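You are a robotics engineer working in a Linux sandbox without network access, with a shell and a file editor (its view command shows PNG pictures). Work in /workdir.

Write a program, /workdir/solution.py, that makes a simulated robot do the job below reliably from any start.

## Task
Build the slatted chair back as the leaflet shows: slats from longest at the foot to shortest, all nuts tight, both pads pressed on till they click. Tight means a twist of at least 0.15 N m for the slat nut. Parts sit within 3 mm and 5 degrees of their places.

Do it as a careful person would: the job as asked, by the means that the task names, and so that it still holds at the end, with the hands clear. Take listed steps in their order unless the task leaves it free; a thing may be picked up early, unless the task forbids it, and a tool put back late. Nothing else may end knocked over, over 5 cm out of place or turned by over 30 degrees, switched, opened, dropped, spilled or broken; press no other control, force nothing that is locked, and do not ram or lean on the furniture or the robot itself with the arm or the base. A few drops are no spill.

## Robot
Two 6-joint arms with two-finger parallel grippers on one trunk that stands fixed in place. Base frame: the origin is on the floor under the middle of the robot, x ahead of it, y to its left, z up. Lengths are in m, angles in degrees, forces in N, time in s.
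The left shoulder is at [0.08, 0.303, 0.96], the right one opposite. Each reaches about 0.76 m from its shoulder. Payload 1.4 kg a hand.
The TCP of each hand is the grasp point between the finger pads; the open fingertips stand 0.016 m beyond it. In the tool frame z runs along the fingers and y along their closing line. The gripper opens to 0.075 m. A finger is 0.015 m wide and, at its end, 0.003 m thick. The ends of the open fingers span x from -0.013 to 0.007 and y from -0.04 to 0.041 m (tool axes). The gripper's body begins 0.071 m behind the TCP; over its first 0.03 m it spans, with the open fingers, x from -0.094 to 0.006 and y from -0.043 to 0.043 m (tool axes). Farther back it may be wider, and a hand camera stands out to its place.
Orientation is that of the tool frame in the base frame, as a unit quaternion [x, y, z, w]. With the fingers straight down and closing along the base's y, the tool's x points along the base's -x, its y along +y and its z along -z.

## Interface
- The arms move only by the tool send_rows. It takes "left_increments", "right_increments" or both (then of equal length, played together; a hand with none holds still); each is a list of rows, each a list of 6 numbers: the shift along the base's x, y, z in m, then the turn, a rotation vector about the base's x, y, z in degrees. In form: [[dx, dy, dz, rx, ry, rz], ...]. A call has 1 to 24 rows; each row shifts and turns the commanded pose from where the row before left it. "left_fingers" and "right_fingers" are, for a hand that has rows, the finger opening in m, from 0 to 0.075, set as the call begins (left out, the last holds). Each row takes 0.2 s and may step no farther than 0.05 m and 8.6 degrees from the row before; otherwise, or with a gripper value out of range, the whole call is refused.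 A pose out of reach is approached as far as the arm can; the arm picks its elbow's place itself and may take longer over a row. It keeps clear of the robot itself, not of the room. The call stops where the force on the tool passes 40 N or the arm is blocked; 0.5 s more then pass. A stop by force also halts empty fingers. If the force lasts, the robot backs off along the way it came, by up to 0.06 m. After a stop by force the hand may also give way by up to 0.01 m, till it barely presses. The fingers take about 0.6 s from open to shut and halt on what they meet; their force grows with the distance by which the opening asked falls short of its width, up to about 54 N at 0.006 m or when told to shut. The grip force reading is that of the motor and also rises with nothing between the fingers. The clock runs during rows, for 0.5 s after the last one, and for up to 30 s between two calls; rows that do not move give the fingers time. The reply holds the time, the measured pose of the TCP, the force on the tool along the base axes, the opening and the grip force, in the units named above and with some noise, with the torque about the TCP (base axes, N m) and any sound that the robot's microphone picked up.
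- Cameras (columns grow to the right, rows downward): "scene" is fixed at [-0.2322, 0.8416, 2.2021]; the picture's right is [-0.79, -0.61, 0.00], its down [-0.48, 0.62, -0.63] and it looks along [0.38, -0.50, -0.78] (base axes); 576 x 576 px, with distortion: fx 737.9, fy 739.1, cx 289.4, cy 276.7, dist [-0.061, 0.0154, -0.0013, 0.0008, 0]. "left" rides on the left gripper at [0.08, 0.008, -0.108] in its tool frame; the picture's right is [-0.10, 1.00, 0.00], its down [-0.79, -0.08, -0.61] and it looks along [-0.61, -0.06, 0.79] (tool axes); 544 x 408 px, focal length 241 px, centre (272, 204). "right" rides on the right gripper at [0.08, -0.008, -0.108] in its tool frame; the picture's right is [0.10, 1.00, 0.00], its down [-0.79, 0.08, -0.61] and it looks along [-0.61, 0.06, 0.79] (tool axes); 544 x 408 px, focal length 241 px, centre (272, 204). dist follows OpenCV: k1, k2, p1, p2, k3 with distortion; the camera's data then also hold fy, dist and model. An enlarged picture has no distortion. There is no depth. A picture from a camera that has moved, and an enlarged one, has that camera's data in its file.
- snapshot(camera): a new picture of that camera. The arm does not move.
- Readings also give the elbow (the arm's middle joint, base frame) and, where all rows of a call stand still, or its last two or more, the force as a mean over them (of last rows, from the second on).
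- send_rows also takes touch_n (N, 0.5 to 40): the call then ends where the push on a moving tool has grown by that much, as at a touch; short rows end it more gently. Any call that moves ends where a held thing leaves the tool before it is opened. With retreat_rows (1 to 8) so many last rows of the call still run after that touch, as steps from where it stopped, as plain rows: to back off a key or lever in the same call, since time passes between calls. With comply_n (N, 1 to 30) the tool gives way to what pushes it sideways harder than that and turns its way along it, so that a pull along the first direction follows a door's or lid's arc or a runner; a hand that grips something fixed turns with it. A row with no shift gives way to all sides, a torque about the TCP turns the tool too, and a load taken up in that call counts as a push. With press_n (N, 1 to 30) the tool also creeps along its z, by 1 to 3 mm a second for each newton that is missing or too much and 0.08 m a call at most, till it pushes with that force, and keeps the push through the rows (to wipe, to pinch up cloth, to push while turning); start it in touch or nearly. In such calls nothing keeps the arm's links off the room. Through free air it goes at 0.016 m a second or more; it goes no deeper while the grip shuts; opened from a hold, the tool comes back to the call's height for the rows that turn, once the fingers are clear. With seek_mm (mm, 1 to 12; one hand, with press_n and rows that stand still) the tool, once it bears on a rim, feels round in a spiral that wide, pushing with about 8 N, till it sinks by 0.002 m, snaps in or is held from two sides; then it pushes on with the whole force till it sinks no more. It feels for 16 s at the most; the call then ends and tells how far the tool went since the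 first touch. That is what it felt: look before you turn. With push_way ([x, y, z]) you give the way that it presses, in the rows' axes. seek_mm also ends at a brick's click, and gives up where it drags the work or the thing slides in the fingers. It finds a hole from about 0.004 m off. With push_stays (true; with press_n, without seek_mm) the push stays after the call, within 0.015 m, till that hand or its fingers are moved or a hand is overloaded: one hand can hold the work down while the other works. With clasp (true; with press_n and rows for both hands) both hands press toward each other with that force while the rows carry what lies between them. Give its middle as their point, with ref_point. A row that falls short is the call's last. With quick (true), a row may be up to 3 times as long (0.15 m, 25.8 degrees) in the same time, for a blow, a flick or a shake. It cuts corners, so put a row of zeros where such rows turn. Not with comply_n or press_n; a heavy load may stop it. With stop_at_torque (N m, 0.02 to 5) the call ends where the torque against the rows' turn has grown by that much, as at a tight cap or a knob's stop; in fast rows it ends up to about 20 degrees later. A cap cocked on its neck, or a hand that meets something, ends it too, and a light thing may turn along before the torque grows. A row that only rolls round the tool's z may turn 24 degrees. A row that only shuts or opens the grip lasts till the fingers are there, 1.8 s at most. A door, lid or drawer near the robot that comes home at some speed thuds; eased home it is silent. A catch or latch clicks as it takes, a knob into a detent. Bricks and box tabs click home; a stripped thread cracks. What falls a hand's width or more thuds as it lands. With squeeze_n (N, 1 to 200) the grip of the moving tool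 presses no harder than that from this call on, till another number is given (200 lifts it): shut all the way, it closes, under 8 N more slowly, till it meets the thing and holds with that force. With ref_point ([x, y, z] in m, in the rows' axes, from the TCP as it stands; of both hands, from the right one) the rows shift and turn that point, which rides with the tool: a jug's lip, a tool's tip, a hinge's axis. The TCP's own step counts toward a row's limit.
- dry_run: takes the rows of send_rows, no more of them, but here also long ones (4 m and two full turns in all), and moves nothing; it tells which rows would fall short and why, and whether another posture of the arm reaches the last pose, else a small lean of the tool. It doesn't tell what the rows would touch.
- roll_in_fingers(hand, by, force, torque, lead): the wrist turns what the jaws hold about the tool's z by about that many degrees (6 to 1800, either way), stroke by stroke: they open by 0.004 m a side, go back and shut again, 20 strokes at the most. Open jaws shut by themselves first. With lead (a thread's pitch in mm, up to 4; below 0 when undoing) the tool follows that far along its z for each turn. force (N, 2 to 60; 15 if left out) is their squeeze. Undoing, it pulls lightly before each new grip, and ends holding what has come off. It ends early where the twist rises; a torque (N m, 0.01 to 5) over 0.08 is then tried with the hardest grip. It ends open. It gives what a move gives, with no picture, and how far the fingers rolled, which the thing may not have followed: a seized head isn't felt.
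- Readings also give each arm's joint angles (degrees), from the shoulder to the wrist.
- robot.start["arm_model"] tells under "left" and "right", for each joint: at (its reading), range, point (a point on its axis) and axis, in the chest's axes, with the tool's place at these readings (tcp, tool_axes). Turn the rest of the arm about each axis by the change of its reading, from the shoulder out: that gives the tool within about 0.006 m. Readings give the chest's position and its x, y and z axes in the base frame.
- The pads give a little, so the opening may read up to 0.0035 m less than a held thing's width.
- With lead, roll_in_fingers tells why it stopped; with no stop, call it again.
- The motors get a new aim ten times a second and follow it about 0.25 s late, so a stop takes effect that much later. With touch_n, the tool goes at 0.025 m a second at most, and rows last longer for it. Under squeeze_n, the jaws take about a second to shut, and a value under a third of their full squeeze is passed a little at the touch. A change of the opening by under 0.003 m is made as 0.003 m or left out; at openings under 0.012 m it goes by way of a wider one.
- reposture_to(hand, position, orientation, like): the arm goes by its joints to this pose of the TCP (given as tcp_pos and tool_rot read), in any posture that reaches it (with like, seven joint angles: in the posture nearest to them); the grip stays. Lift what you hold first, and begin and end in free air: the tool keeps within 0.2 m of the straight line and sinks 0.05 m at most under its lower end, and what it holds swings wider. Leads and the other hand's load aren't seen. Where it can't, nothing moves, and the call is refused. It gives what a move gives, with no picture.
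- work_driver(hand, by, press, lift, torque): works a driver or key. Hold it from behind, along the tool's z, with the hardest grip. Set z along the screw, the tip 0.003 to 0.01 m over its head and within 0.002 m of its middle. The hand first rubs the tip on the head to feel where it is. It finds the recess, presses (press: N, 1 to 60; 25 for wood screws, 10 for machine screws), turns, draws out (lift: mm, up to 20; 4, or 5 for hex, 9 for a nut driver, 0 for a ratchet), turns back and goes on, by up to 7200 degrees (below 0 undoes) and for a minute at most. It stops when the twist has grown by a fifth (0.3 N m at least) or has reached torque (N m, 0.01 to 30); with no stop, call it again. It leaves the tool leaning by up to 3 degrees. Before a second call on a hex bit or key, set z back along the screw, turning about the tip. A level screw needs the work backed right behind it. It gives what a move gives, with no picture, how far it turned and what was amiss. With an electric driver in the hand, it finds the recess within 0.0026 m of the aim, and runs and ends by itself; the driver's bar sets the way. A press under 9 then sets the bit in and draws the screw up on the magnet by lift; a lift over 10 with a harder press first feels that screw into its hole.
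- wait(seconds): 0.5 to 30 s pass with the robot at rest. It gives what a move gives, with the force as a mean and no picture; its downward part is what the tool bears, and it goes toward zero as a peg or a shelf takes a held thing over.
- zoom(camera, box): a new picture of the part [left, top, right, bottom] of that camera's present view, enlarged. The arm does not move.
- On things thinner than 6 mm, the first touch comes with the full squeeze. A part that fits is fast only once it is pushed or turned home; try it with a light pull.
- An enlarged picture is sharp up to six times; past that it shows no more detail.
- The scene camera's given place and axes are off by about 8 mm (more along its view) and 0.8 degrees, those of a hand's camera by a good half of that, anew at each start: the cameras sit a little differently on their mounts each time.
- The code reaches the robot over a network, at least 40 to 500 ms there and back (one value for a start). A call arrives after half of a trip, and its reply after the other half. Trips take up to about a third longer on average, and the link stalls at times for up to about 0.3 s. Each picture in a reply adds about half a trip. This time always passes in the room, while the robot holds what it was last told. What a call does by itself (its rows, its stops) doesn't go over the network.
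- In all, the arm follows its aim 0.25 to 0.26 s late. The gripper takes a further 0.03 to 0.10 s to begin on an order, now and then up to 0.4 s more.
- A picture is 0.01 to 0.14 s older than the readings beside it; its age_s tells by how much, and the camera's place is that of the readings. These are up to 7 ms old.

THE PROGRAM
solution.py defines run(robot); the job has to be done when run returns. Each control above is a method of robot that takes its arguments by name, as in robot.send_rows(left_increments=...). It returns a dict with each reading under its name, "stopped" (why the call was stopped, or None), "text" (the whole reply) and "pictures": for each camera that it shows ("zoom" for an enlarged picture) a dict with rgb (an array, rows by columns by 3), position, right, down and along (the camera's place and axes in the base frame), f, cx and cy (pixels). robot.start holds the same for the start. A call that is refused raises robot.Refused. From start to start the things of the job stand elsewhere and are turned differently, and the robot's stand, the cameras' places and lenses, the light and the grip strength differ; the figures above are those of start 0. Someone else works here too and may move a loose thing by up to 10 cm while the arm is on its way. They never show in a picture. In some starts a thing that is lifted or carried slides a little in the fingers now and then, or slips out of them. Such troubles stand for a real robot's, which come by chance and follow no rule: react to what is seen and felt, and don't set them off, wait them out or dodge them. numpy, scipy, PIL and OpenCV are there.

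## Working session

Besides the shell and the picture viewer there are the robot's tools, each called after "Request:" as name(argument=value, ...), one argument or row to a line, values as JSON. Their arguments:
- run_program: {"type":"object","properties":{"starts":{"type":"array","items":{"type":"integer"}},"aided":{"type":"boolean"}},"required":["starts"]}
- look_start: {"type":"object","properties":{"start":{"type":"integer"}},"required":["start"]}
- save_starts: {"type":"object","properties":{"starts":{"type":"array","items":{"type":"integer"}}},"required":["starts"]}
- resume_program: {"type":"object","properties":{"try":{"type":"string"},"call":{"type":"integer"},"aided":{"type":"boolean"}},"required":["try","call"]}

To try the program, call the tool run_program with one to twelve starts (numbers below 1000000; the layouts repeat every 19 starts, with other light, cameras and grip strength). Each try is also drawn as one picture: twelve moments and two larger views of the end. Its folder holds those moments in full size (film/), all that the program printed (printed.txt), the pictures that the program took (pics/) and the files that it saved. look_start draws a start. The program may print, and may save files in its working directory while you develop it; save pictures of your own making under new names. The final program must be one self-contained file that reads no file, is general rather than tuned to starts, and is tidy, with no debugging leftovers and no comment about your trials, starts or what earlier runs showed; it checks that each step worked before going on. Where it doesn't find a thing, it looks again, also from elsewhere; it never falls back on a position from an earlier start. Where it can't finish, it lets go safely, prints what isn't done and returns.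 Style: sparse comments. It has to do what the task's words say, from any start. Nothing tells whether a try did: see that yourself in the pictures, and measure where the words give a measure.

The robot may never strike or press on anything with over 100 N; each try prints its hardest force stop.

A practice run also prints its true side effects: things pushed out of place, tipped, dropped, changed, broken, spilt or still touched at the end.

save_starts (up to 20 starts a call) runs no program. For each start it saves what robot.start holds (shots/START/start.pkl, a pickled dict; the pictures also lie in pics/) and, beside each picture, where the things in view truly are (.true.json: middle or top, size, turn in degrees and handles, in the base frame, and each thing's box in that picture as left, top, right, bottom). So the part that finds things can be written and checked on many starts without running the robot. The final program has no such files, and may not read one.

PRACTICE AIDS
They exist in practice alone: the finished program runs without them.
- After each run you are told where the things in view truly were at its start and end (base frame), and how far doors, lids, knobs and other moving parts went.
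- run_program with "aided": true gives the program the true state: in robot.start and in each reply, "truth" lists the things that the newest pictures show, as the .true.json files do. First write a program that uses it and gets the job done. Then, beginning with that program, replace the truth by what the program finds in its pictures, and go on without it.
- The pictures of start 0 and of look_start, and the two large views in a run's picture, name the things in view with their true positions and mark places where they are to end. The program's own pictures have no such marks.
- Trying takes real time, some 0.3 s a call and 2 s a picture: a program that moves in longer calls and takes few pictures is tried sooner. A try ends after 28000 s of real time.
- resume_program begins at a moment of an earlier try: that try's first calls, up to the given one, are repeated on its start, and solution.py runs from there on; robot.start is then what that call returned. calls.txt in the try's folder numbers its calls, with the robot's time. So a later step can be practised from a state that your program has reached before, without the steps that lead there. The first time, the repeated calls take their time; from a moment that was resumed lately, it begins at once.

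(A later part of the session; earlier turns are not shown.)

```bash
cd /workdir && cat src/d_arm.py src/e_parts.py
```

```text
class Trouble(Exception):
    """A step did not work."""


class Chain:
    """The arm as its motors read it."""

    def __init__(self, start, hand):
        model, chest = start['arm_model'][hand], np.round(start['chest position'], 3)
        self.used = [j for j, axis in enumerate(model['axis']) if np.any(axis)]
        self.at = np.radians(model['at'])[self.used]
        self.low, self.high = np.radians(model['range'])[self.used].T
        self.point = np.array(model['point'])[self.used] + chest
        self.axis = unit(np.array(model['axis'])[self.used])
        self.tool = pose(Rotation.from_matrix(np.array(model['tool_axes']).T).as_matrix(), model['tcp'] + chest)

    def forward(self, q, jacobian=False):
        R, t, points, axes = np.eye(3), np.zeros(3), [], []
        for p, a, angle in zip(self.point, self.axis, q - self.at):
            points.append(R @ p + t)
            axes.append(R @ a)
            R = R @ rot(a * angle)
            t = points[-1] - R @ p
        T = pose(R, t) @ self.tool
        return (T, np.c_[np.cross(axes, T[:3, 3] - points), axes].T) if jacobian else T

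    def solve(self, T, q):
        for k in range(20):
            F, J = self.forward(q, True)
            e = gap(T, F)
            if np.abs(e).max() < 1e-6:
                return q
            d = J.T @ np.linalg.solve(J @ J.T + 1e-7 * np.eye(6), e)
            q = q + d * min(1, .6 / np.abs(d).max())
            if q[2] < 20 * DEG and k > 4:
                break
            q[2] = max(q[2], 20 * DEG)
        return None


class Arm:
    BASE, JOINTS, MOUNT, SLACK = (slice(k, k + 6) for k in range(0, 24, 6))
    USUAL = np.r_[np.zeros(18), np.array([.12, 0, 0, 0, .12, .12]) * DEG]
    SPREAD = np.r_[[8 * MM] * 3, [1 * DEG] * 3, [2.5 * DEG] * 6, [5 * MM] * 3, [.6 * DEG] * 3,
                   np.array([.06, .02, .02, .03, .06, .06]) * DEG]

    def __init__(self, link, name):
        self.link, self.name, self.chain = link, name, Chain(link.reply, name)
        self.side = 1 if name == 'left' else -1
        self.mount = shift(80, 8 * self.side, -108) @ turn(z=5.6 * self.side) @ turn(y=-37.74) @ turn(z=90)
        self.eye, self.eye_doubt = self.mount.copy(), 8
        self.errors, self.wood = self.USUAL.copy(), np.array([-.25, -.07, 5.])
        self.q, self.aim = self.chain.at.copy(), self.chain.at.copy()
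        self.play, self.way = np.zeros(6), np.zeros(6)
        self.bias, self.lag = np.zeros(6), np.array([.27, 1.1, .6, .55, .55, .5]) * DEG
        self.doubt = np.tile(np.diag([.3, .25]) ** 2, (6, 1, 1))
        self.kick = np.full((2, 6), .2 * DEG)
        self.held = self.grip = None
        self.astray = True
        self.read(link.reply)

    def read(self, reply):
        def value(key):
            return np.array(reply[f'{self.name}_{key}'])
        q = np.radians(value('joint angles'))[self.chain.used]
        F, J = self.chain.forward(q, True)
        W = np.repeat([.1 * MM, .05 * DEG], 3) ** -2.
        miss = gap(pose(Rotation.from_quat(value('tool_rot')).as_matrix(), value('tcp_pos')), F)
        q += np.linalg.solve((J.T * W) @ J + np.eye(6) / (.06 * DEG) ** 2, J.T @ (W * miss))
        self.q, self.play = q, np.clip(self.play + (q - self.q) / (.12 * DEG), -1, 1)
        self.width = float(value('gripper_width')) / MM
        self.force = np.array(reply.get(f'{self.name}_mean force', value('ft_force')))
        self.torque = value('torque')[2]

    def camera(self, q=None, play=None, errors=None):
        q, play = (self.q, self.play) if q is None else (q, play)
        x = self.errors if errors is None else errors
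        flange = self.chain.forward(q + x[self.JOINTS] - x[self.SLACK] * play)
        return nudge(np.eye(4), x[self.BASE]) @ flange @ self.mount @ nudge(np.eye(4), x[self.MOUNT])

    def tool(self, q=None):
        return self.camera(q, self.play) @ inv(self.eye)

    def joints(self, T, near=None, margin=0):
        """The motor angles that truly put the tool at T; None if it is out of reach."""
        x, chain = self.errors, self.chain
        flange = inv(nudge(np.eye(4), x[self.BASE])) @ T @ self.eye @ inv(self.mount @ nudge(np.eye(4), x[self.MOUNT]))
        offset = x[self.JOINTS] - x[self.SLACK] * self.play
        if near is None:
            dx, dy = (flange @ shift(z=-200))[:2, 3] - chain.point[0, :2]
            swing = np.arctan2(dy, dx) / DEG
            roll = (heading(flange @ turn(y=180)) - swing + 180) % 360 - 180
            if abs(roll) > 135 or np.hypot(dx, dy) > .6:
                return None
            near = np.radians([-swing * self.side, 45, 75, 60, 90, roll * self.side])
        q = chain.solve(flange, near + offset)
        if q is None:
            return None
        q -= offset
        x, y, z = (chain.forward(q) @ shift(-38, 0, -86))[:3, 3]
        from_trunk = norm(np.maximum([x - .11, abs(y) - .41, z - .865], 0)) / MM
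        low, high = np.maximum(chain.low / DEG + 1.5, [-90, -24, 27, -90, 0, -180]), np.minimum(chain.high / DEG - 1.5, 154)
        room = np.minimum(q / DEG - low, high - q / DEG) / [1, 1, 2, 1, 1, 1]
        return q if room.min() > margin and from_trunk > 130 + 2 * margin else None

    def effort(self, T, margin):
        """How awkward it is to hold the tool at T."""
        q = self.joints(T, margin=margin) if -.48 < T[2, 0] < .3 and abs(T[2, 1]) < .35 else None
        return np.inf if q is None else (q[5] / (130 * DEG)) ** 2 + (max(0, 55 - q[2] / DEG) / 25) ** 2

    def picture(self, call, **arguments):
        pictures = self.link.ask(call, camera=self.name, **arguments)['pictures']
        return View(pictures['zoom' if call == 'zoom' else self.name], self)

    def snapshot(self):
        view = self.picture('snapshot')
        self.wood = view.wood
        return view

    def zoom(self, wide, point, radius):
        P = move(inv(self.camera()), point)
        half = wide.size * np.clip(radius * MM * wide.f / max(P[2], .02) / wide.size[1], 1 / 12, 1 / 2.5)
        middle = np.clip(wide.project(P), half, wide.size - half)
        return self.picture('zoom', box=[int(v) for v in np.r_[middle - half, middle + half]])

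    def look(self, point, radius):
        wide = self.snapshot()
        return [wide, self.zoom(wide, point, radius)]

    def send(self, aims, fingers=None, **options):
        aims = np.clip(aims, self.chain.low + DEG, self.chain.high - DEG)
        frames = [self.chain.forward(q) for q in [self.aim, *aims]]
        rows = [(gap(B, A) / np.repeat([1, DEG], 3)).tolist() for A, B in itertools.pairwise(frames)]
        if fingers is not None:
            options[f'{self.name}_fingers'] = float(np.clip(fingers * MM, 0, .075))
        reply = self.link.call('send_rows', **{f'{self.name}_increments': rows}, **options)
        arrived = not reply['stopped'] and 'out of reach' not in reply['text']
        self.aim = aims[-1] if arrived else self.q + self.bias
        self.astray |= not arrived
        if 'now the measured one' in reply['text']:
            for arm in self.link.arms:
                arm.aim, arm.astray = arm.q, True
        return arrived

    def rest(self, rows=3, **options):
        return self.send([self.aim] * rows, **options)

    def steps(self, a, b, mm):
        e = gap(self.chain.forward(b), self.chain.forward(a))
        size = max(norm(e[:3]) / MM, norm(e[3:]) / DEG * 5, np.abs(b - a).max() / DEG * 3.5)
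        n = max(1, int(np.ceil(size / mm)))
        return [a + (b - a) * (k + 1) / n for k in range(n)]

    def follow(self, path, speed=38, still=3, free=True, wait=0, **options):
        """Run through the joint angles of path, aiming beyond them by as much as friction holds each joint back."""
        aims, last = [self.aim] * (1 + wait), self.q
        for q in path:
            moving = np.abs(q - last) > .03 * DEG
            self.way = np.where(moving, np.sign(q - last), self.way)
            ahead = self.bias + self.lag * self.way * np.where(moving, 1, .6)
            if np.abs(last + ahead - aims[-1]).max() > .6 * DEG:
                aims += self.steps(aims[-1], last + ahead, 38)
            aims += self.steps(aims[-1], q + ahead, speed)
            before, last = last, q
        aims = aims[1:] + aims[-1:] * still
        if not all(self.send(part, **options) for part in np.array_split(aims, (len(aims) + 23) // 24)):
            return False
        if free and still > 1 and not self.astray:
            self.learn(before)
        return True

    def learn(self, before):
        """Update each joint's friction and sag from where it came to rest."""
        for j in np.where((self.q - before) * self.way > .1 * DEG)[0]:
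            h, P = np.array([1, self.way[j]]), self.doubt[j] + np.diag([.04, .015]) ** 2
            miss, variance = self.aim[j] - self.q[j] - self.bias[j] - self.lag[j] * self.way[j], h @ P @ h + .2 ** 2
            gain = P @ h / variance * ((miss / DEG) ** 2 < 9 * variance)
            self.doubt[j] = P - np.outer(gain, h @ P)
            self.bias[j] = np.clip(self.bias[j] + gain[0] * miss, -.45 * DEG, .45 * DEG)
            self.lag[j] = np.clip(self.lag[j] + gain[1] * miss, .1 * DEG, 3 * DEG)

    def reset(self):
        """Give the robot a known aim again; only in free air."""
        aim, like = self.q + self.bias, np.zeros(7)
        T, like[self.chain.used] = self.chain.forward(aim), aim / DEG
        self.link.call('reposture_to', hand=self.name, position=T[:3, 3].tolist(), like=like.tolist(),
                       orientation=Rotation.from_matrix(T[:3, :3]).as_quat().tolist())
        self.aim, self.astray = aim, False

    def line(self, start, T):
        """Joint angles along the straight line from the angles start to the pose T."""
        end = self.joints(T)
        if end is None:
            raise Trouble(f'the {self.name} hand does not reach')
        first, path = self.tool(start), []
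        n = int(max(norm(T[:3, 3] - first[:3, 3]) / .075, np.abs(end - start).max() / (21 * DEG))) + 1
        for t in np.arange(1, n) / n:
            q = start + t * (end - start)
            straight = self.joints(pose(self.tool(q)[:3, :3], first[:3, 3] + t * (T - first)[:3, 3]), q)
            path.append(q if straight is None else straight)
        return path + [end]

    def go(self, *poses, **options):
        path = [self.q]
        for T in poses:
            path += self.line(path[-1], T)
        return self.follow(path[1:], **options)

    def jacobian(self, grip):
        here = self.tool() @ grip
        return np.array([gap(self.tool(self.q + 1e-3 * d) @ grip, here) for d in np.eye(6)]).T / 1e-3

    def pulse(self, step, start):
        """Turn joints by less than friction allows in a steady move, with a brief pull."""
        way, before, centre = np.sign(step), self.q, np.r_[start[:3], self.q[3:]] + self.bias
        j = (way > 0).astype(int), np.arange(6)
        self.way = np.zeros(6)
        self.send([centre + way * (self.lag + self.kick[j]) + 2.5 * step, centre])
        self.kick[j] = np.minimum(self.kick[j] + np.clip(way * (step - self.q + before), -.15 * DEG, .2 * DEG), 1.2 * DEG)

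    def land(self, T, grip, beyond=3, within=.22):
        """Aim with the wrist, then lower the point grip of the tool through T with the shoulder alone."""
        start = self.q
        for tolerance in within + np.linspace(0, .28, 10):
            e, J = gap(T, self.tool() @ grip), self.jacobian(grip)
            miss, step = e - J[:, 1] * e[2] / J[2, 1], np.zeros(6)
            square = abs(miss[5]) < 4 * within * DEG
            if (square and norm(miss[:2]) < tolerance * MM) or np.abs(self.q - start)[3:5].max() > 3 * DEG:
                break
            axes, joints = ([0, 1, 2], [1, 3, 4]) if square else ([0, 1, 2, 5], [1, 3, 4, 5])
            step[joints] = np.linalg.solve(J[np.ix_(axes, joints)], e[axes])
            step[1] = 0
            self.pulse(np.clip(step, -.8 * DEG, .8 * DEG) * (np.abs(step) > .04 * DEG), start)
        self.way = np.zeros(6)
        self.follow([self.q + np.eye(6)[1] * (e[2] - beyond * MM) / J[2, 1]], speed=2.5, still=2, free=False)

    def settle(self, T, within):
        """Make up for what the last move fell short of the tool pose T."""
        if norm((self.tool() - T)[:3, 3]) > 1.5 * within * MM:
            self.land(T, np.eye(4), 0, within)
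        for _ in range(3):
            short = (self.tool() - T)[2, 3]
            if short > 1.5 * within * MM and self.force[2] < 6:
                self.send([self.aim - np.eye(6)[1] * short / self.jacobian(np.eye(4))[2, 1]] * 3)

    def press(self, newtons, until_click=False):
        """Push straight down, harder and harder, until the hand bears with this force."""
        while self.force[2] < newtons and not (until_click and self.link.clicks):
            deeper = self.joints(shift(z=-np.clip(newtons - self.force[2], 4, 9)) @ self.tool(self.aim), self.aim)
            if deeper is None or (self.tool() - self.tool(deeper))[2, 3] > .12:
                return
            if not self.send(self.steps(self.aim, deeper, 4.6) + [deeper] * 2):
                raise Trouble(f'the {self.name} arm was stopped while it pressed')


class Link:
    def __init__(self, robot):
        self.robot, self.reply, self.clicks = robot, robot.start, 0
        self.arms = [Arm(self, name) for name in ('left', 'right')]

    def ask(self, name, **arguments):
        try:
            reply = getattr(self.robot, name)(**arguments)
        except self.robot.Refused as refusal:
            raise Trouble(f'the robot refused: {refusal}') from refusal
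        self.clicks += len(re.findall('heard:.*(snap|click)', reply['text']))
        return reply

    def call(self, name, **arguments):
        self.reply = self.ask(name, **arguments)
        for arm in self.arms:
            arm.read(self.reply)
        return self.reply
@dataclass(eq=False)
class Kind:
    """A sort of part; lengths in mm.

    centre is the height at which it is gripped; middle and rest are the usual heights of its outline and its bottom
    above the table. It looks the same when turned by period, and may come to lie at one of its slopes.
    The fingers close along one of its yaws, and their tips stay one of tips above its lowest point.
    """
    name: str
    shape: Shape
    colour: str
    size: tuple
    centre: float
    middle: float
    rest: float
    period: int
    slopes: tuple = ()
    squeeze: float = 200
    yaws: tuple = (0, 180)
    leans: tuple = (0,)
    tips: tuple = (2.5,)

    def width(self, grip):
        return self.size[int(abs(grip[1, 0]) < .7)]

    def tumbled(self, T):
        """The poses about T in which it may lie when it is not flat."""
        ways, spins = ((0, 180), (0,)) if self.size[0] > 100 else (range(0, 360, 30), (0, self.period / 2))
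        return [T @ shift(z=self.centre) @ turn(z=way) @ turn(x=angle) @ turn(z=spin) @ shift(z=-self.centre)
                for angle in self.slopes for way in ways for spin in spins]

    def grips(self, T):
        """The ways to take it at T: a cost, the tool pose, and its pose in the tool frame once the fingers are shut."""
        centred, floor = T @ shift(z=self.centre), self.shape.lowest(T)
        for yaw, lean, tips in itertools.product(self.yaws, self.leans, self.tips):
            across = (T @ turn(z=yaw))[:3, 1]
            rise = np.arcsin(np.clip(across[2], -1, 1)) / DEG
            lean, way = np.clip(rise + lean, -18, 18), np.arctan2(-across[0], across[1]) / DEG
            if abs(lean - rise) > 25:
                continue
            squared = nudge(centred, np.r_[0, 0, 0, turn(z=way)[:3, 0] * (lean - rise) * DEG]) @ shift(z=-self.centre)
            squared[2, 3] += max(0, floor - self.shape.lowest(squared))
            for tilt in TILTS:
                R = down(way, tilt, lean)
                dip = 6 * np.sin(abs(tilt) * DEG) + (self.width(inv(R) @ T) / 2 + 7) * np.sin(abs(lean) * DEG)
                depth = min(self.centre - tips, ((centred[2, 3] - floor) / MM - tips - dip) / -R[2, 2])
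                tool = pose(p=centred[:3, 3]) @ R @ shift(z=depth - 16)
                grip = inv(tool) @ squared
                cost = (tilt ** 2 + (180 - slope(grip)) ** 2) / 600 + abs(lean - rise) / 6 + abs(lean) / 12
                yield cost + (tips - self.tips[0]) / 4, tool, grip


TILTS = (0, 8, -8, 15, -16, 21, 27)
SPINE = Kind('spine', spine_shape(), 'grey', (363, 56), 8, 14, 0, 360, leans=(0, -5, 5), tips=(4,))
BUFFER = Kind('buffer', buffer_shape(), 'black', (36, 32), 6, 11, 3, 180, (25, 50, 90), 20, (0, 90, 180, 270))
NUT = Kind('nut', nut_shape(), 'grey', (25, 25), 9, 24, 13, 45, (25, 51, 90), 30, range(0, 360, 45), (0, -5, 5), (3.5,))
PAD = Kind('pad', pad_shape(), 'black', (74, 52), 15, 27, 9, 180, (20, 40), 30, leans=range(-15, 16, 3), tips=(3,))
SLATS = [Kind(f'{name} slat', slat_shape(length, keys), 'teal', (length, 40), 3.3, 32, 21, 180, (20, 40), tips=(-4, .7, 2.5))
         for name, length, keys in (('extra long', 320, (-KEY_AT, KEY_AT)), ('long', 284, ()), ('medium', 248, ()),
                                    ('short', 212, ()))]


@dataclass(eq=False)
class Step:
    """One part and its seat on the spine, or on the part of the step base.

    The part meets its post travel mm above the seat and, until it is fastened, stands proud mm above it.
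    rests are places on the spine where it can wait for a new grip.
    """
    name: str
    kind: Kind
    seat: np.ndarray
    travel: float
    rests: list
    proud: int = 0
    base: 'Step' = None


def leaflet():
    slat, nut, pad = BAR_TOP + BUFFER_HEIGHT, BAR_TOP + BUFFER_HEIGHT + SLAT_HEIGHT + 1, KEY_FOOT + 1

    def on_slats(places, out, rise, yaw):
        incline = (bow(out + 20) - bow(out - 20)) / 40 / DEG
        return [shift(x, 0, slat + SLAT_HEIGHT) @ turn(z=90 * way) @ shift(out, 0, rise) @ turn(y=-incline) @ turn(z=yaw)
                for x in places for way in (-1, 1)]
    on_bar = [shift(x + 40, 0, BAR_TOP) @ turn(z=yaw) for x in POSTS[:3] for yaw in (0, 90)]
    on_foot = [shift(-161, 0, FOOT_TOP) @ turn(z=90)]
    across_slats = on_slats(POSTS[1:3] + 40, 43, 1, 90)
    buffers = [Step(f'buffer {k + 1}', BUFFER, shift(x, 0, BAR_TOP), POST_TOP - BAR_TOP, on_bar) for k, x in enumerate(POSTS)]
    slats = [Step(kind.name, kind, shift(x, 0, slat) @ turn(z=90), POST_TOP - slat, on_foot) for kind, x in zip(SLATS, POSTS)]
    nuts = [Step(f'nut {k + 1}', NUT, shift(x, 0, nut), STUD_TOP - nut, on_slats(POSTS[1:], 36, .2, 0), 6) for k, x in enumerate(POSTS)]
    pads = [Step(f'pad {k + 1}', PAD, shift(x, 0, pad), KEY_TOP - pad, across_slats, 2, slats[0])
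            for k, x in enumerate((KEY_AT, -KEY_AT))]
    return buffers + slats + nuts + pads


def recognise(views, kind, T, reach, others=(), fresh=False):
    """The best fit of a part within about reach mm of T, or None; fresh if T comes from its colour alone."""
    long = kind.size[0] > 100

    def best_of(guesses, height, tilt):
        prior = spread(np.eye(3), np.array([reach, reach, height]), np.array([tilt, tilt, 10]))
        fits = [fit(views, kind.shape, guess, prior, others, (5, 3, 1.5, 1)) for guess in guesses]
        return max((f for f in fits if f.count > 60 and f.score > (.6 if long else .68)
                    and ((f.score > .72 and not fresh) or colours_agree(views, kind, f.T, others, .7 * (not fresh)))),
                   key=lambda f: f.score, default=None)
    yaws = range(0, kind.period, 15) if kind is NUT or (fresh and not long) else (-2, 0, 2) if fresh else (0,)
    guesses = [T] + slide(views[not long], kind.shape, [T @ turn(z=yaw) for yaw in yaws], reach, others)[:3]
    best = best_of(guesses, *((8, 2 if long else 8) if fresh else (4, 1 if long else 4)))
    if fresh and not (best and best.score > .8):
        tumbled = best_of(slide(views[not long], kind.shape, kind.tumbled(T), reach, others), 8, 10)
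        if tumbled and tumbled.score > (best.score + .03 if best else 0):
            best = tumbled
    if not best or slope(best.T) > (45 if kind is PAD else 20):
        return best
    up = shift(z=kind.centre)
    ray = (best.T @ up - views[0].T)[:3, 3]
    flat = pose(p=ray / ray[2] * ((T - best.T) @ up)[2, 3]) @ level(best.T @ up) @ inv(up)
    flat = fit(views, kind.shape, flat, spread(np.eye(3), np.array([reach, reach, 3]), np.array([.4, .4, 10])), others)
    return flat if flat.score > best.score - (.05 if kind is PAD else .025) else best


def find_spine(view, table):
    """The spine, wholly in sight anywhere in a wide picture, however wrong the camera's pose still is."""
    (inside, _), (outside, _) = SPINE.shape.probes

    def share(colour, points, poses):
        return np.prod(view.probe(colour, np.array([move(T, points) for T in poses])), 0).mean(1)
    guesses = [pose(p=(patch - view.T)[:3, 3] * far) @ patch @ shift(along, across) @ turn(z=yaw + end)
               for patch in patches(view, SPINE, table, 3) for far in np.arange(-.25, .16, .05)
               for along in range(-75, 76, 15) for across in (-10, 0, 10) for yaw in (-4, 0, 4) for end in (0, 180)]
    if not guesses:
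        return None
    scores = share('grey', inside, guesses) + share('table', outside, guesses)
    fits = [fit([view], SPINE.shape, guess, spread(np.eye(3), 20, 5), (), (10, 6, 4, 2, 1))
            for guess in slide(view, SPINE.shape, [guesses[k] for k in np.argsort(-scores)[:20]], 15)[:6]]
    fits = [f for f in fits if f.score > .55 and share('grey', inside, [f.T]) > .7
            and share('table', outside, [f.T]) > .55]
    return max(fits, key=lambda f: f.score, default=None)


class Calibration:
    """Finds the true kinematics of both arms, and the spine, from views of the spine."""

    def __init__(self, arms, spine):
        self.arms, self.spine, self.sights, self.misfits = arms, level(spine), [], []
        self.covariance = np.diag(np.r_[Arm.SPREAD, Arm.SPREAD, [.03] * 3, .1] ** 2)

    def add(self, arm, view, found):
        """Take in one view, unless it is at odds with all that is known so far."""
        sight = arm, view.q, view.play, inv(view.T) @ found.T
        noise = np.linalg.inv(found.information + np.eye(6)) + spread(np.eye(3), .5, .12)
        e, J = self.jacobian(*sight)
        if e @ np.linalg.solve(J @ self.covariance @ J.T + noise, e) < 15 ** 2:
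            self.sights.append((*sight, np.linalg.cholesky(np.linalg.inv(noise)).T))
            for _ in range(3):
                self.solve()

    def jacobian(self, arm, q, play, seen):
        """How the spine's place as seen, less its true place, changes with each unknown."""
        here, J, first = arm.camera(q, play) @ seen, np.zeros((6, 52)), 24 * self.arms.index(arm)
        for k, d in enumerate(np.eye(24) * 1e-5):
            J[:, first + k] = gap(arm.camera(q, play, arm.errors + d) @ seen, here) / 1e-5
        J[[0, 1, 2, 5], range(48, 52)] = -1
        return gap(here, self.spine), J

    def solve(self):
        prior = np.r_[Arm.SPREAD, Arm.SPREAD, [1] * 4] ** -2.
        pull = prior * np.r_[np.ravel([Arm.USUAL - arm.errors for arm in self.arms]), np.zeros(4)]
        terms = [(weight @ e, weight @ J) for *sight, weight in self.sights for e, J in [self.jacobian(*sight)]]
        self.misfits = np.zeros(len(terms))
        for scale in (64, 64, 32, 16, 8, 6, 4, 4):
            trust = 1 / (1 + (self.misfits / scale) ** 4)
            self.covariance = np.linalg.inv(np.diag(prior) + sum(t * J.T @ J for t, (_, J) in zip(trust, terms)))
            step = self.covariance @ (pull - sum(t * J.T @ e for t, (e, J) in zip(trust, terms)))
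            self.misfits = np.array([norm(e + J @ step) for e, J in terms])
        for k, arm in enumerate(self.arms):
            arm.errors = arm.errors + step[24 * k:24 * k + 24]
        self.spine = nudge(self.spine, np.r_[step[48:51], 0, 0, step[51]])

    def count(self, arm):
        """How many of this arm's views agree."""
        return sum(sight[0] is arm and misfit < 8 for sight, misfit in zip(self.sights, self.misfits))

    def doubt(self, arm, q):
        """Covariance of where the spine will be seen from the joint angles q."""
        _, J = self.jacobian(arm, q, arm.play, inv(arm.camera(q, arm.play)) @ self.spine)
        return J @ self.covariance @ J.T


def fit_fingers(arm, views):
    """Find the fingers in pictures that were all taken at the present opening."""
    eye = arm.mount @ nudge(np.eye(4), np.r_[0, 0, 0, arm.errors[Arm.MOUNT][3:]])
    for view in views:
        view.T = eye
        view.cover(eye, arm.width, None)
    shape, prior = fingers_shape(arm.width), spread(np.eye(3), 6, .3)
    guesses = slide(views[0], shape, [shift(*d * np.array([.6, 0, -.8])) for d in (-10, -5, 0, 5, 10)], 14)[:2]
    found = max((fit(views, shape, guess, prior, (), (4, 2, 1)) for guess in guesses), key=lambda f: f.score)
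    if found.score < .5:
        raise Trouble(f'the {arm.name} camera does not show its fingers')
    arm.eye, arm.eye_doubt = inv(found.T) @ eye, 1
```

```bash
cd /workdir && cat src/f_job.py
```

```text
CLEAR = 68


def outline(T, length, width):
    return move(T, ring(length, width, 1, 10, n=2) * MM)


class Bench:
    """Moves the hands over the table and keeps track of what stands on it."""

    def __init__(self, robot):
        self.link = Link(robot)
        self.arms = self.left, self.right = self.link.arms
        self.spine, self.origin, self.table, self.fitted = None, None, .74, {}
        self.lost, self.last_seen = False, None

    def things(self, but=None):
        """The spine and what is on it, as shapes with their poses."""
        parts = [(step.kind.shape, self.spine @ T) for step, T in self.fitted.items() if step is not but]
        return [(SPINE.shape, self.spine)] + parts

    def over_assembly(self, P):
        """Whether any of the world points P lies over the rectangle that the assembly spans."""
        corners = np.vstack([move(inv(self.spine) @ T, shape.P[::4])[:, :2] for shape, T in self.things()])
        P = move(inv(self.spine), P)[..., :2]
        return ((P > corners.min(0)) & (P < corners.max(0))).all(-1).any()

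    def raised(self, arm, T):
        """The tool pose T at a height where the hand and its load pass over everything, drawn in if need be."""
        lowest = (T @ shift(z=16))[2, 3] - 3 * MM
        if arm.held:
            lowest = min(lowest, (T @ arm.grip)[2, 3])
        clear = CLEAR + 26 * any(step.kind is PAD for step in self.fitted)
        T = pose(p=UP * max(0, self.table + clear * MM - lowest)) @ T
        inward = unit(np.r_[arm.chain.point[0, :2] - T[:2, 3], 0])
        return next((U for d in range(0, 80, 4) if arm.joints(U := pose(p=inward * d * MM) @ T) is not None), T)

    def go(self, arm, *poses, **options):
        arrived = arm.go(*poses, **options)
        if arm.held and arm.width < arm.held.size[1] - 8:
            name, arm.held, self.last_seen = arm.held.name, None, arm.tool()[:2, 3]
            raise Trouble(f'the {name} slipped out of the {arm.name} hand')
        if not arrived:
            raise Trouble(f'the {arm.name} arm was stopped on its way')

    def rise(self, arm, still=0, **options):
        here = arm.tool()
        high, halfway = self.raised(arm, here), shift(z=18) @ here
        if high[2, 3] > here[2, 3] + 6 * MM:
            poses = [halfway, high] if high[2, 3] > halfway[2, 3] and arm.joints(halfway) is not None else [high]
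            self.go(arm, *poses, still=still, **options)
        if arm.astray:
            arm.reset()

    def travel(self, arm, T, still=5, **options):
        other = self.arms[arm is self.left]
        if norm((other.tool() - T)[:2, 3]) < .36 or other.tool()[1, 3] * other.side < .22:
            self.park(other)
        self.rise(arm)
        self.go(arm, self.raised(arm, T), still=still, **options)

    def park(self, arm):
        self.rise(arm)
        self.go(arm, pose(p=[.22, .58 * arm.side, np.clip(arm.tool()[2, 3], .88, .93)]) @ down(50 * arm.side), still=0)

    def look_over(self, arm, points, heights=(.17,), **options):
        """A wide picture from high up, with the points as clear of the fingers as can be; None if out of reach."""
        choices, middle = [], points.mean(0)
        for yaw, tilt, lean in itertools.product(range(-90, 91, 45), (0, 10, 20), (-8, 0, 8)):
            R = down(yaw, tilt, lean)
            eye = R @ arm.eye
            ray = eye[:3, :3] @ [0, -.42, 1]
            for height, back in itertools.product(heights, (0, .04, .08, .14)):
                p = middle - eye[:3, 3] + ray * (self.table + height + eye[2, 3] - middle[2]) / ray[2]
                T = pose(p=p + back * unit(np.r_[arm.chain.point[0, :2] - p[:2], 0])) @ R
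                P = move(inv(T @ arm.eye), points)
                worst = np.maximum(np.abs(P[:, 0]) / P[:, 2], np.abs(P[:, 1] / P[:, 2] + .44) / .34).max()
                choices.append((max(worst, .85) + abs(yaw) / 900 + abs(lean) / 200 + tilt / 400 + back + height, T))
        for _, T in sorted(choices, key=lambda choice: choice[0]):
            if T[0, 3] > .2 and arm.joints(T, margin=4) is not None:
                self.travel(arm, T, **options)
                return arm.snapshot()
        return None

    def search_spine(self, arm, **options):
        spots = [(.41, 0), (.48, .04), (.34, .04), (.41, -.1), (.41, .12), (.54, 0), (.27, 0)]
        places = [self.spine] * (self.spine is not None) + [pose(p=[*spot, self.table]) @ turn(z=90) for spot in spots]
        for place in places:
            view = self.look_over(arm, outline(place, 400, 130), **options)
            if found := view and find_spine(view, self.table):
                return view, found
        raise Trouble('the spine is not to be seen')

    def calibrate(self):
        self.park(self.left)
        self.park(self.right)
        calibration = None
        for arm in self.arms:
            arm.errors = Arm.USUAL.copy()
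        for arm in self.arms:
            view, found = self.search_spine(arm, fingers=40)
            calibration = calibration or Calibration(self.arms, found.T)
            calibration.add(arm, view, found)
            self.spine, self.table = calibration.spine, calibration.spine[2, 3]
            views, candidates = [], self.viewpoints(arm)
            while candidates and len(views) < 16 and calibration.count(arm) < 11:
                doubts = [calibration.doubt(arm, q) for q in candidates]
                k = int(np.argmax([np.linalg.slogdet(P + spread(np.eye(3), .5, .12))[1] for P in doubts]))
                self.go(arm, arm.tool(candidates.pop(k)), still=5)
                view, P = arm.snapshot(), doubts[k] + spread(np.eye(3), 1, .3)
                views.append(view)
                guess = slide(view, SPINE.shape, [calibration.spine], min(30, 3 * np.trace(P[:3, :3]) ** .5 / MM))
                found = fit([view], SPINE.shape, (guess or [calibration.spine])[0], 4 * P, (), (8, 5, 3, 2, 1))
                if found := found if found.score > .62 else find_spine(view, self.table):
                    calibration.add(arm, view, found)
            if calibration.count(arm) < 8:
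                raise Trouble('the views of the spine do not agree')
            fit_fingers(arm, [arm.zoom(view, (arm.tool() @ shift(z=4))[:3, 3], 30)] + views)
        self.spine, self.table = calibration.spine, calibration.spine[2, 3]
        self.origin = self.spine[:2, 3].copy()

    def viewpoints(self, arm):
        """Joint angles of many different poses from which the camera sees most of the spine."""
        random, found = np.random.default_rng(1), []
        landmarks = move(self.spine, np.c_[np.r_[POSTS, -160], np.zeros(5), np.full(5, 20)] * MM)
        for _ in range(4000):
            offset = random.uniform([-.2, -.12, .115], [.02, .3, .19]) * [1, arm.side, 1]
            T = pose(p=self.spine[:3, 3] + offset) @ down(*random.uniform([-110, -12, -10], [110, 28, 10]))
            P = move(inv(T @ arm.eye), landmarks)
            in_sight = (np.abs(P[:, 0]) < P[:, 2]) & (P[:, 1] > -.72 * P[:, 2]) & (P[:, 1] < 0)
            if in_sight.sum() > 3 and T[0, 3] > .22 and (q := arm.joints(T, margin=4)) is not None:
                found.append(q)
            if len(found) == 50:
                break
        return found

    def see_spine(self, arm, views, reaches=(4, 30), loose=(), but=None):
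        """Take the spine's pose afresh from these pictures: by its own edges, or else with all that is on it."""
        loose = list(loose) + ([(arm.held.shape, arm.tool() @ arm.grip)] if arm.held else [])
        whole = Group([(shape, inv(self.spine) @ T) for shape, T in self.things(but)])
        flat = pose(p=[*self.spine[:2, 3], self.table]) @ turn(z=heading(self.spine))
        ways = (SPINE.shape, self.things(but)[1:] + loose), (whole, loose)
        for reach, count, (shape, others) in itertools.product(reaches, (80, 40), ways):
            yaws = range(-9, 10, 3) if reach < 50 else range(-24, 25, 4)
            guesses = [flat] if reach < 5 else slide(views[0], shape, [flat @ turn(z=yaw) for yaw in yaws], reach, others)
            prior = spread(np.eye(3), np.array([reach, reach, 2]), np.array([.4, .4, reach / 4]))
            found = max((fit(views, shape, pose(p=[*T[:2, 3], self.table]) @ turn(z=heading(T)), prior, others,
                             (9,) * (reach > 50) + (5, 3, 1.5, 1)) for T in guesses[:3]), key=lambda f: f.score, default=None)
            if found and found.count > count and found.score > (.7 if count < 80 else .55 if reach < 5 else .62):
                self.spine, self.lost = found.T, False
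                return
        self.lost = True
        raise Trouble('the spine is not where it was')

    def see_grip(self, arm, views):
        """Take the held part's pose in the fingers afresh from these pictures."""
        kind, tool = arm.held, arm.tool()
        views = views if kind in SLATS else views[-1:]
        spins, found = (0, -15, 15) if kind is NUT else (0,), None
        slips = [np.eye(4)] + [shift(x, 0, z) for x in (-4, 4) for z in (-5, 5) if kind is PAD]
        swings = [shift(z=8) @ turn(roll, swing) @ shift(z=-8) for roll in range(-20, 21, 10) for swing in range(-36, 37, 6)]
        for reach, ways, sway in ((8, slips, (2, 1.5 if kind is PAD else 8)), (22, swings, (6, 8))):
            prior = spread(tool, np.array([4, .8, 4]), np.array([*sway, 10 if kind is NUT else 1.5]))
            guesses = [tool @ way @ arm.grip @ turn(z=spin) for way in ways for spin in spins]
            guesses = guesses * (ways is slips) + slide(views[-1], kind.shape, guesses, reach)[:reach // 5]
            best = max((fit(views, kind.shape, guess, prior, self.things(), (4, 2.5, 1.5, 1)) for guess in guesses or [found.T]),
                       key=lambda f: f.score)
            found = best if not found or best.score > found.score + .03 else found
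            if found.score > (.76 if kind is PAD else .68):
                break
        if found.score < .5:
            raise Trouble(f'the {kind.name} is not to be seen in the {arm.name} hand')
        spin = round(heading(inv(found.T) @ tool @ arm.grip) / kind.period) * kind.period
        arm.grip = inv(tool) @ found.T @ turn(z=spin)
```

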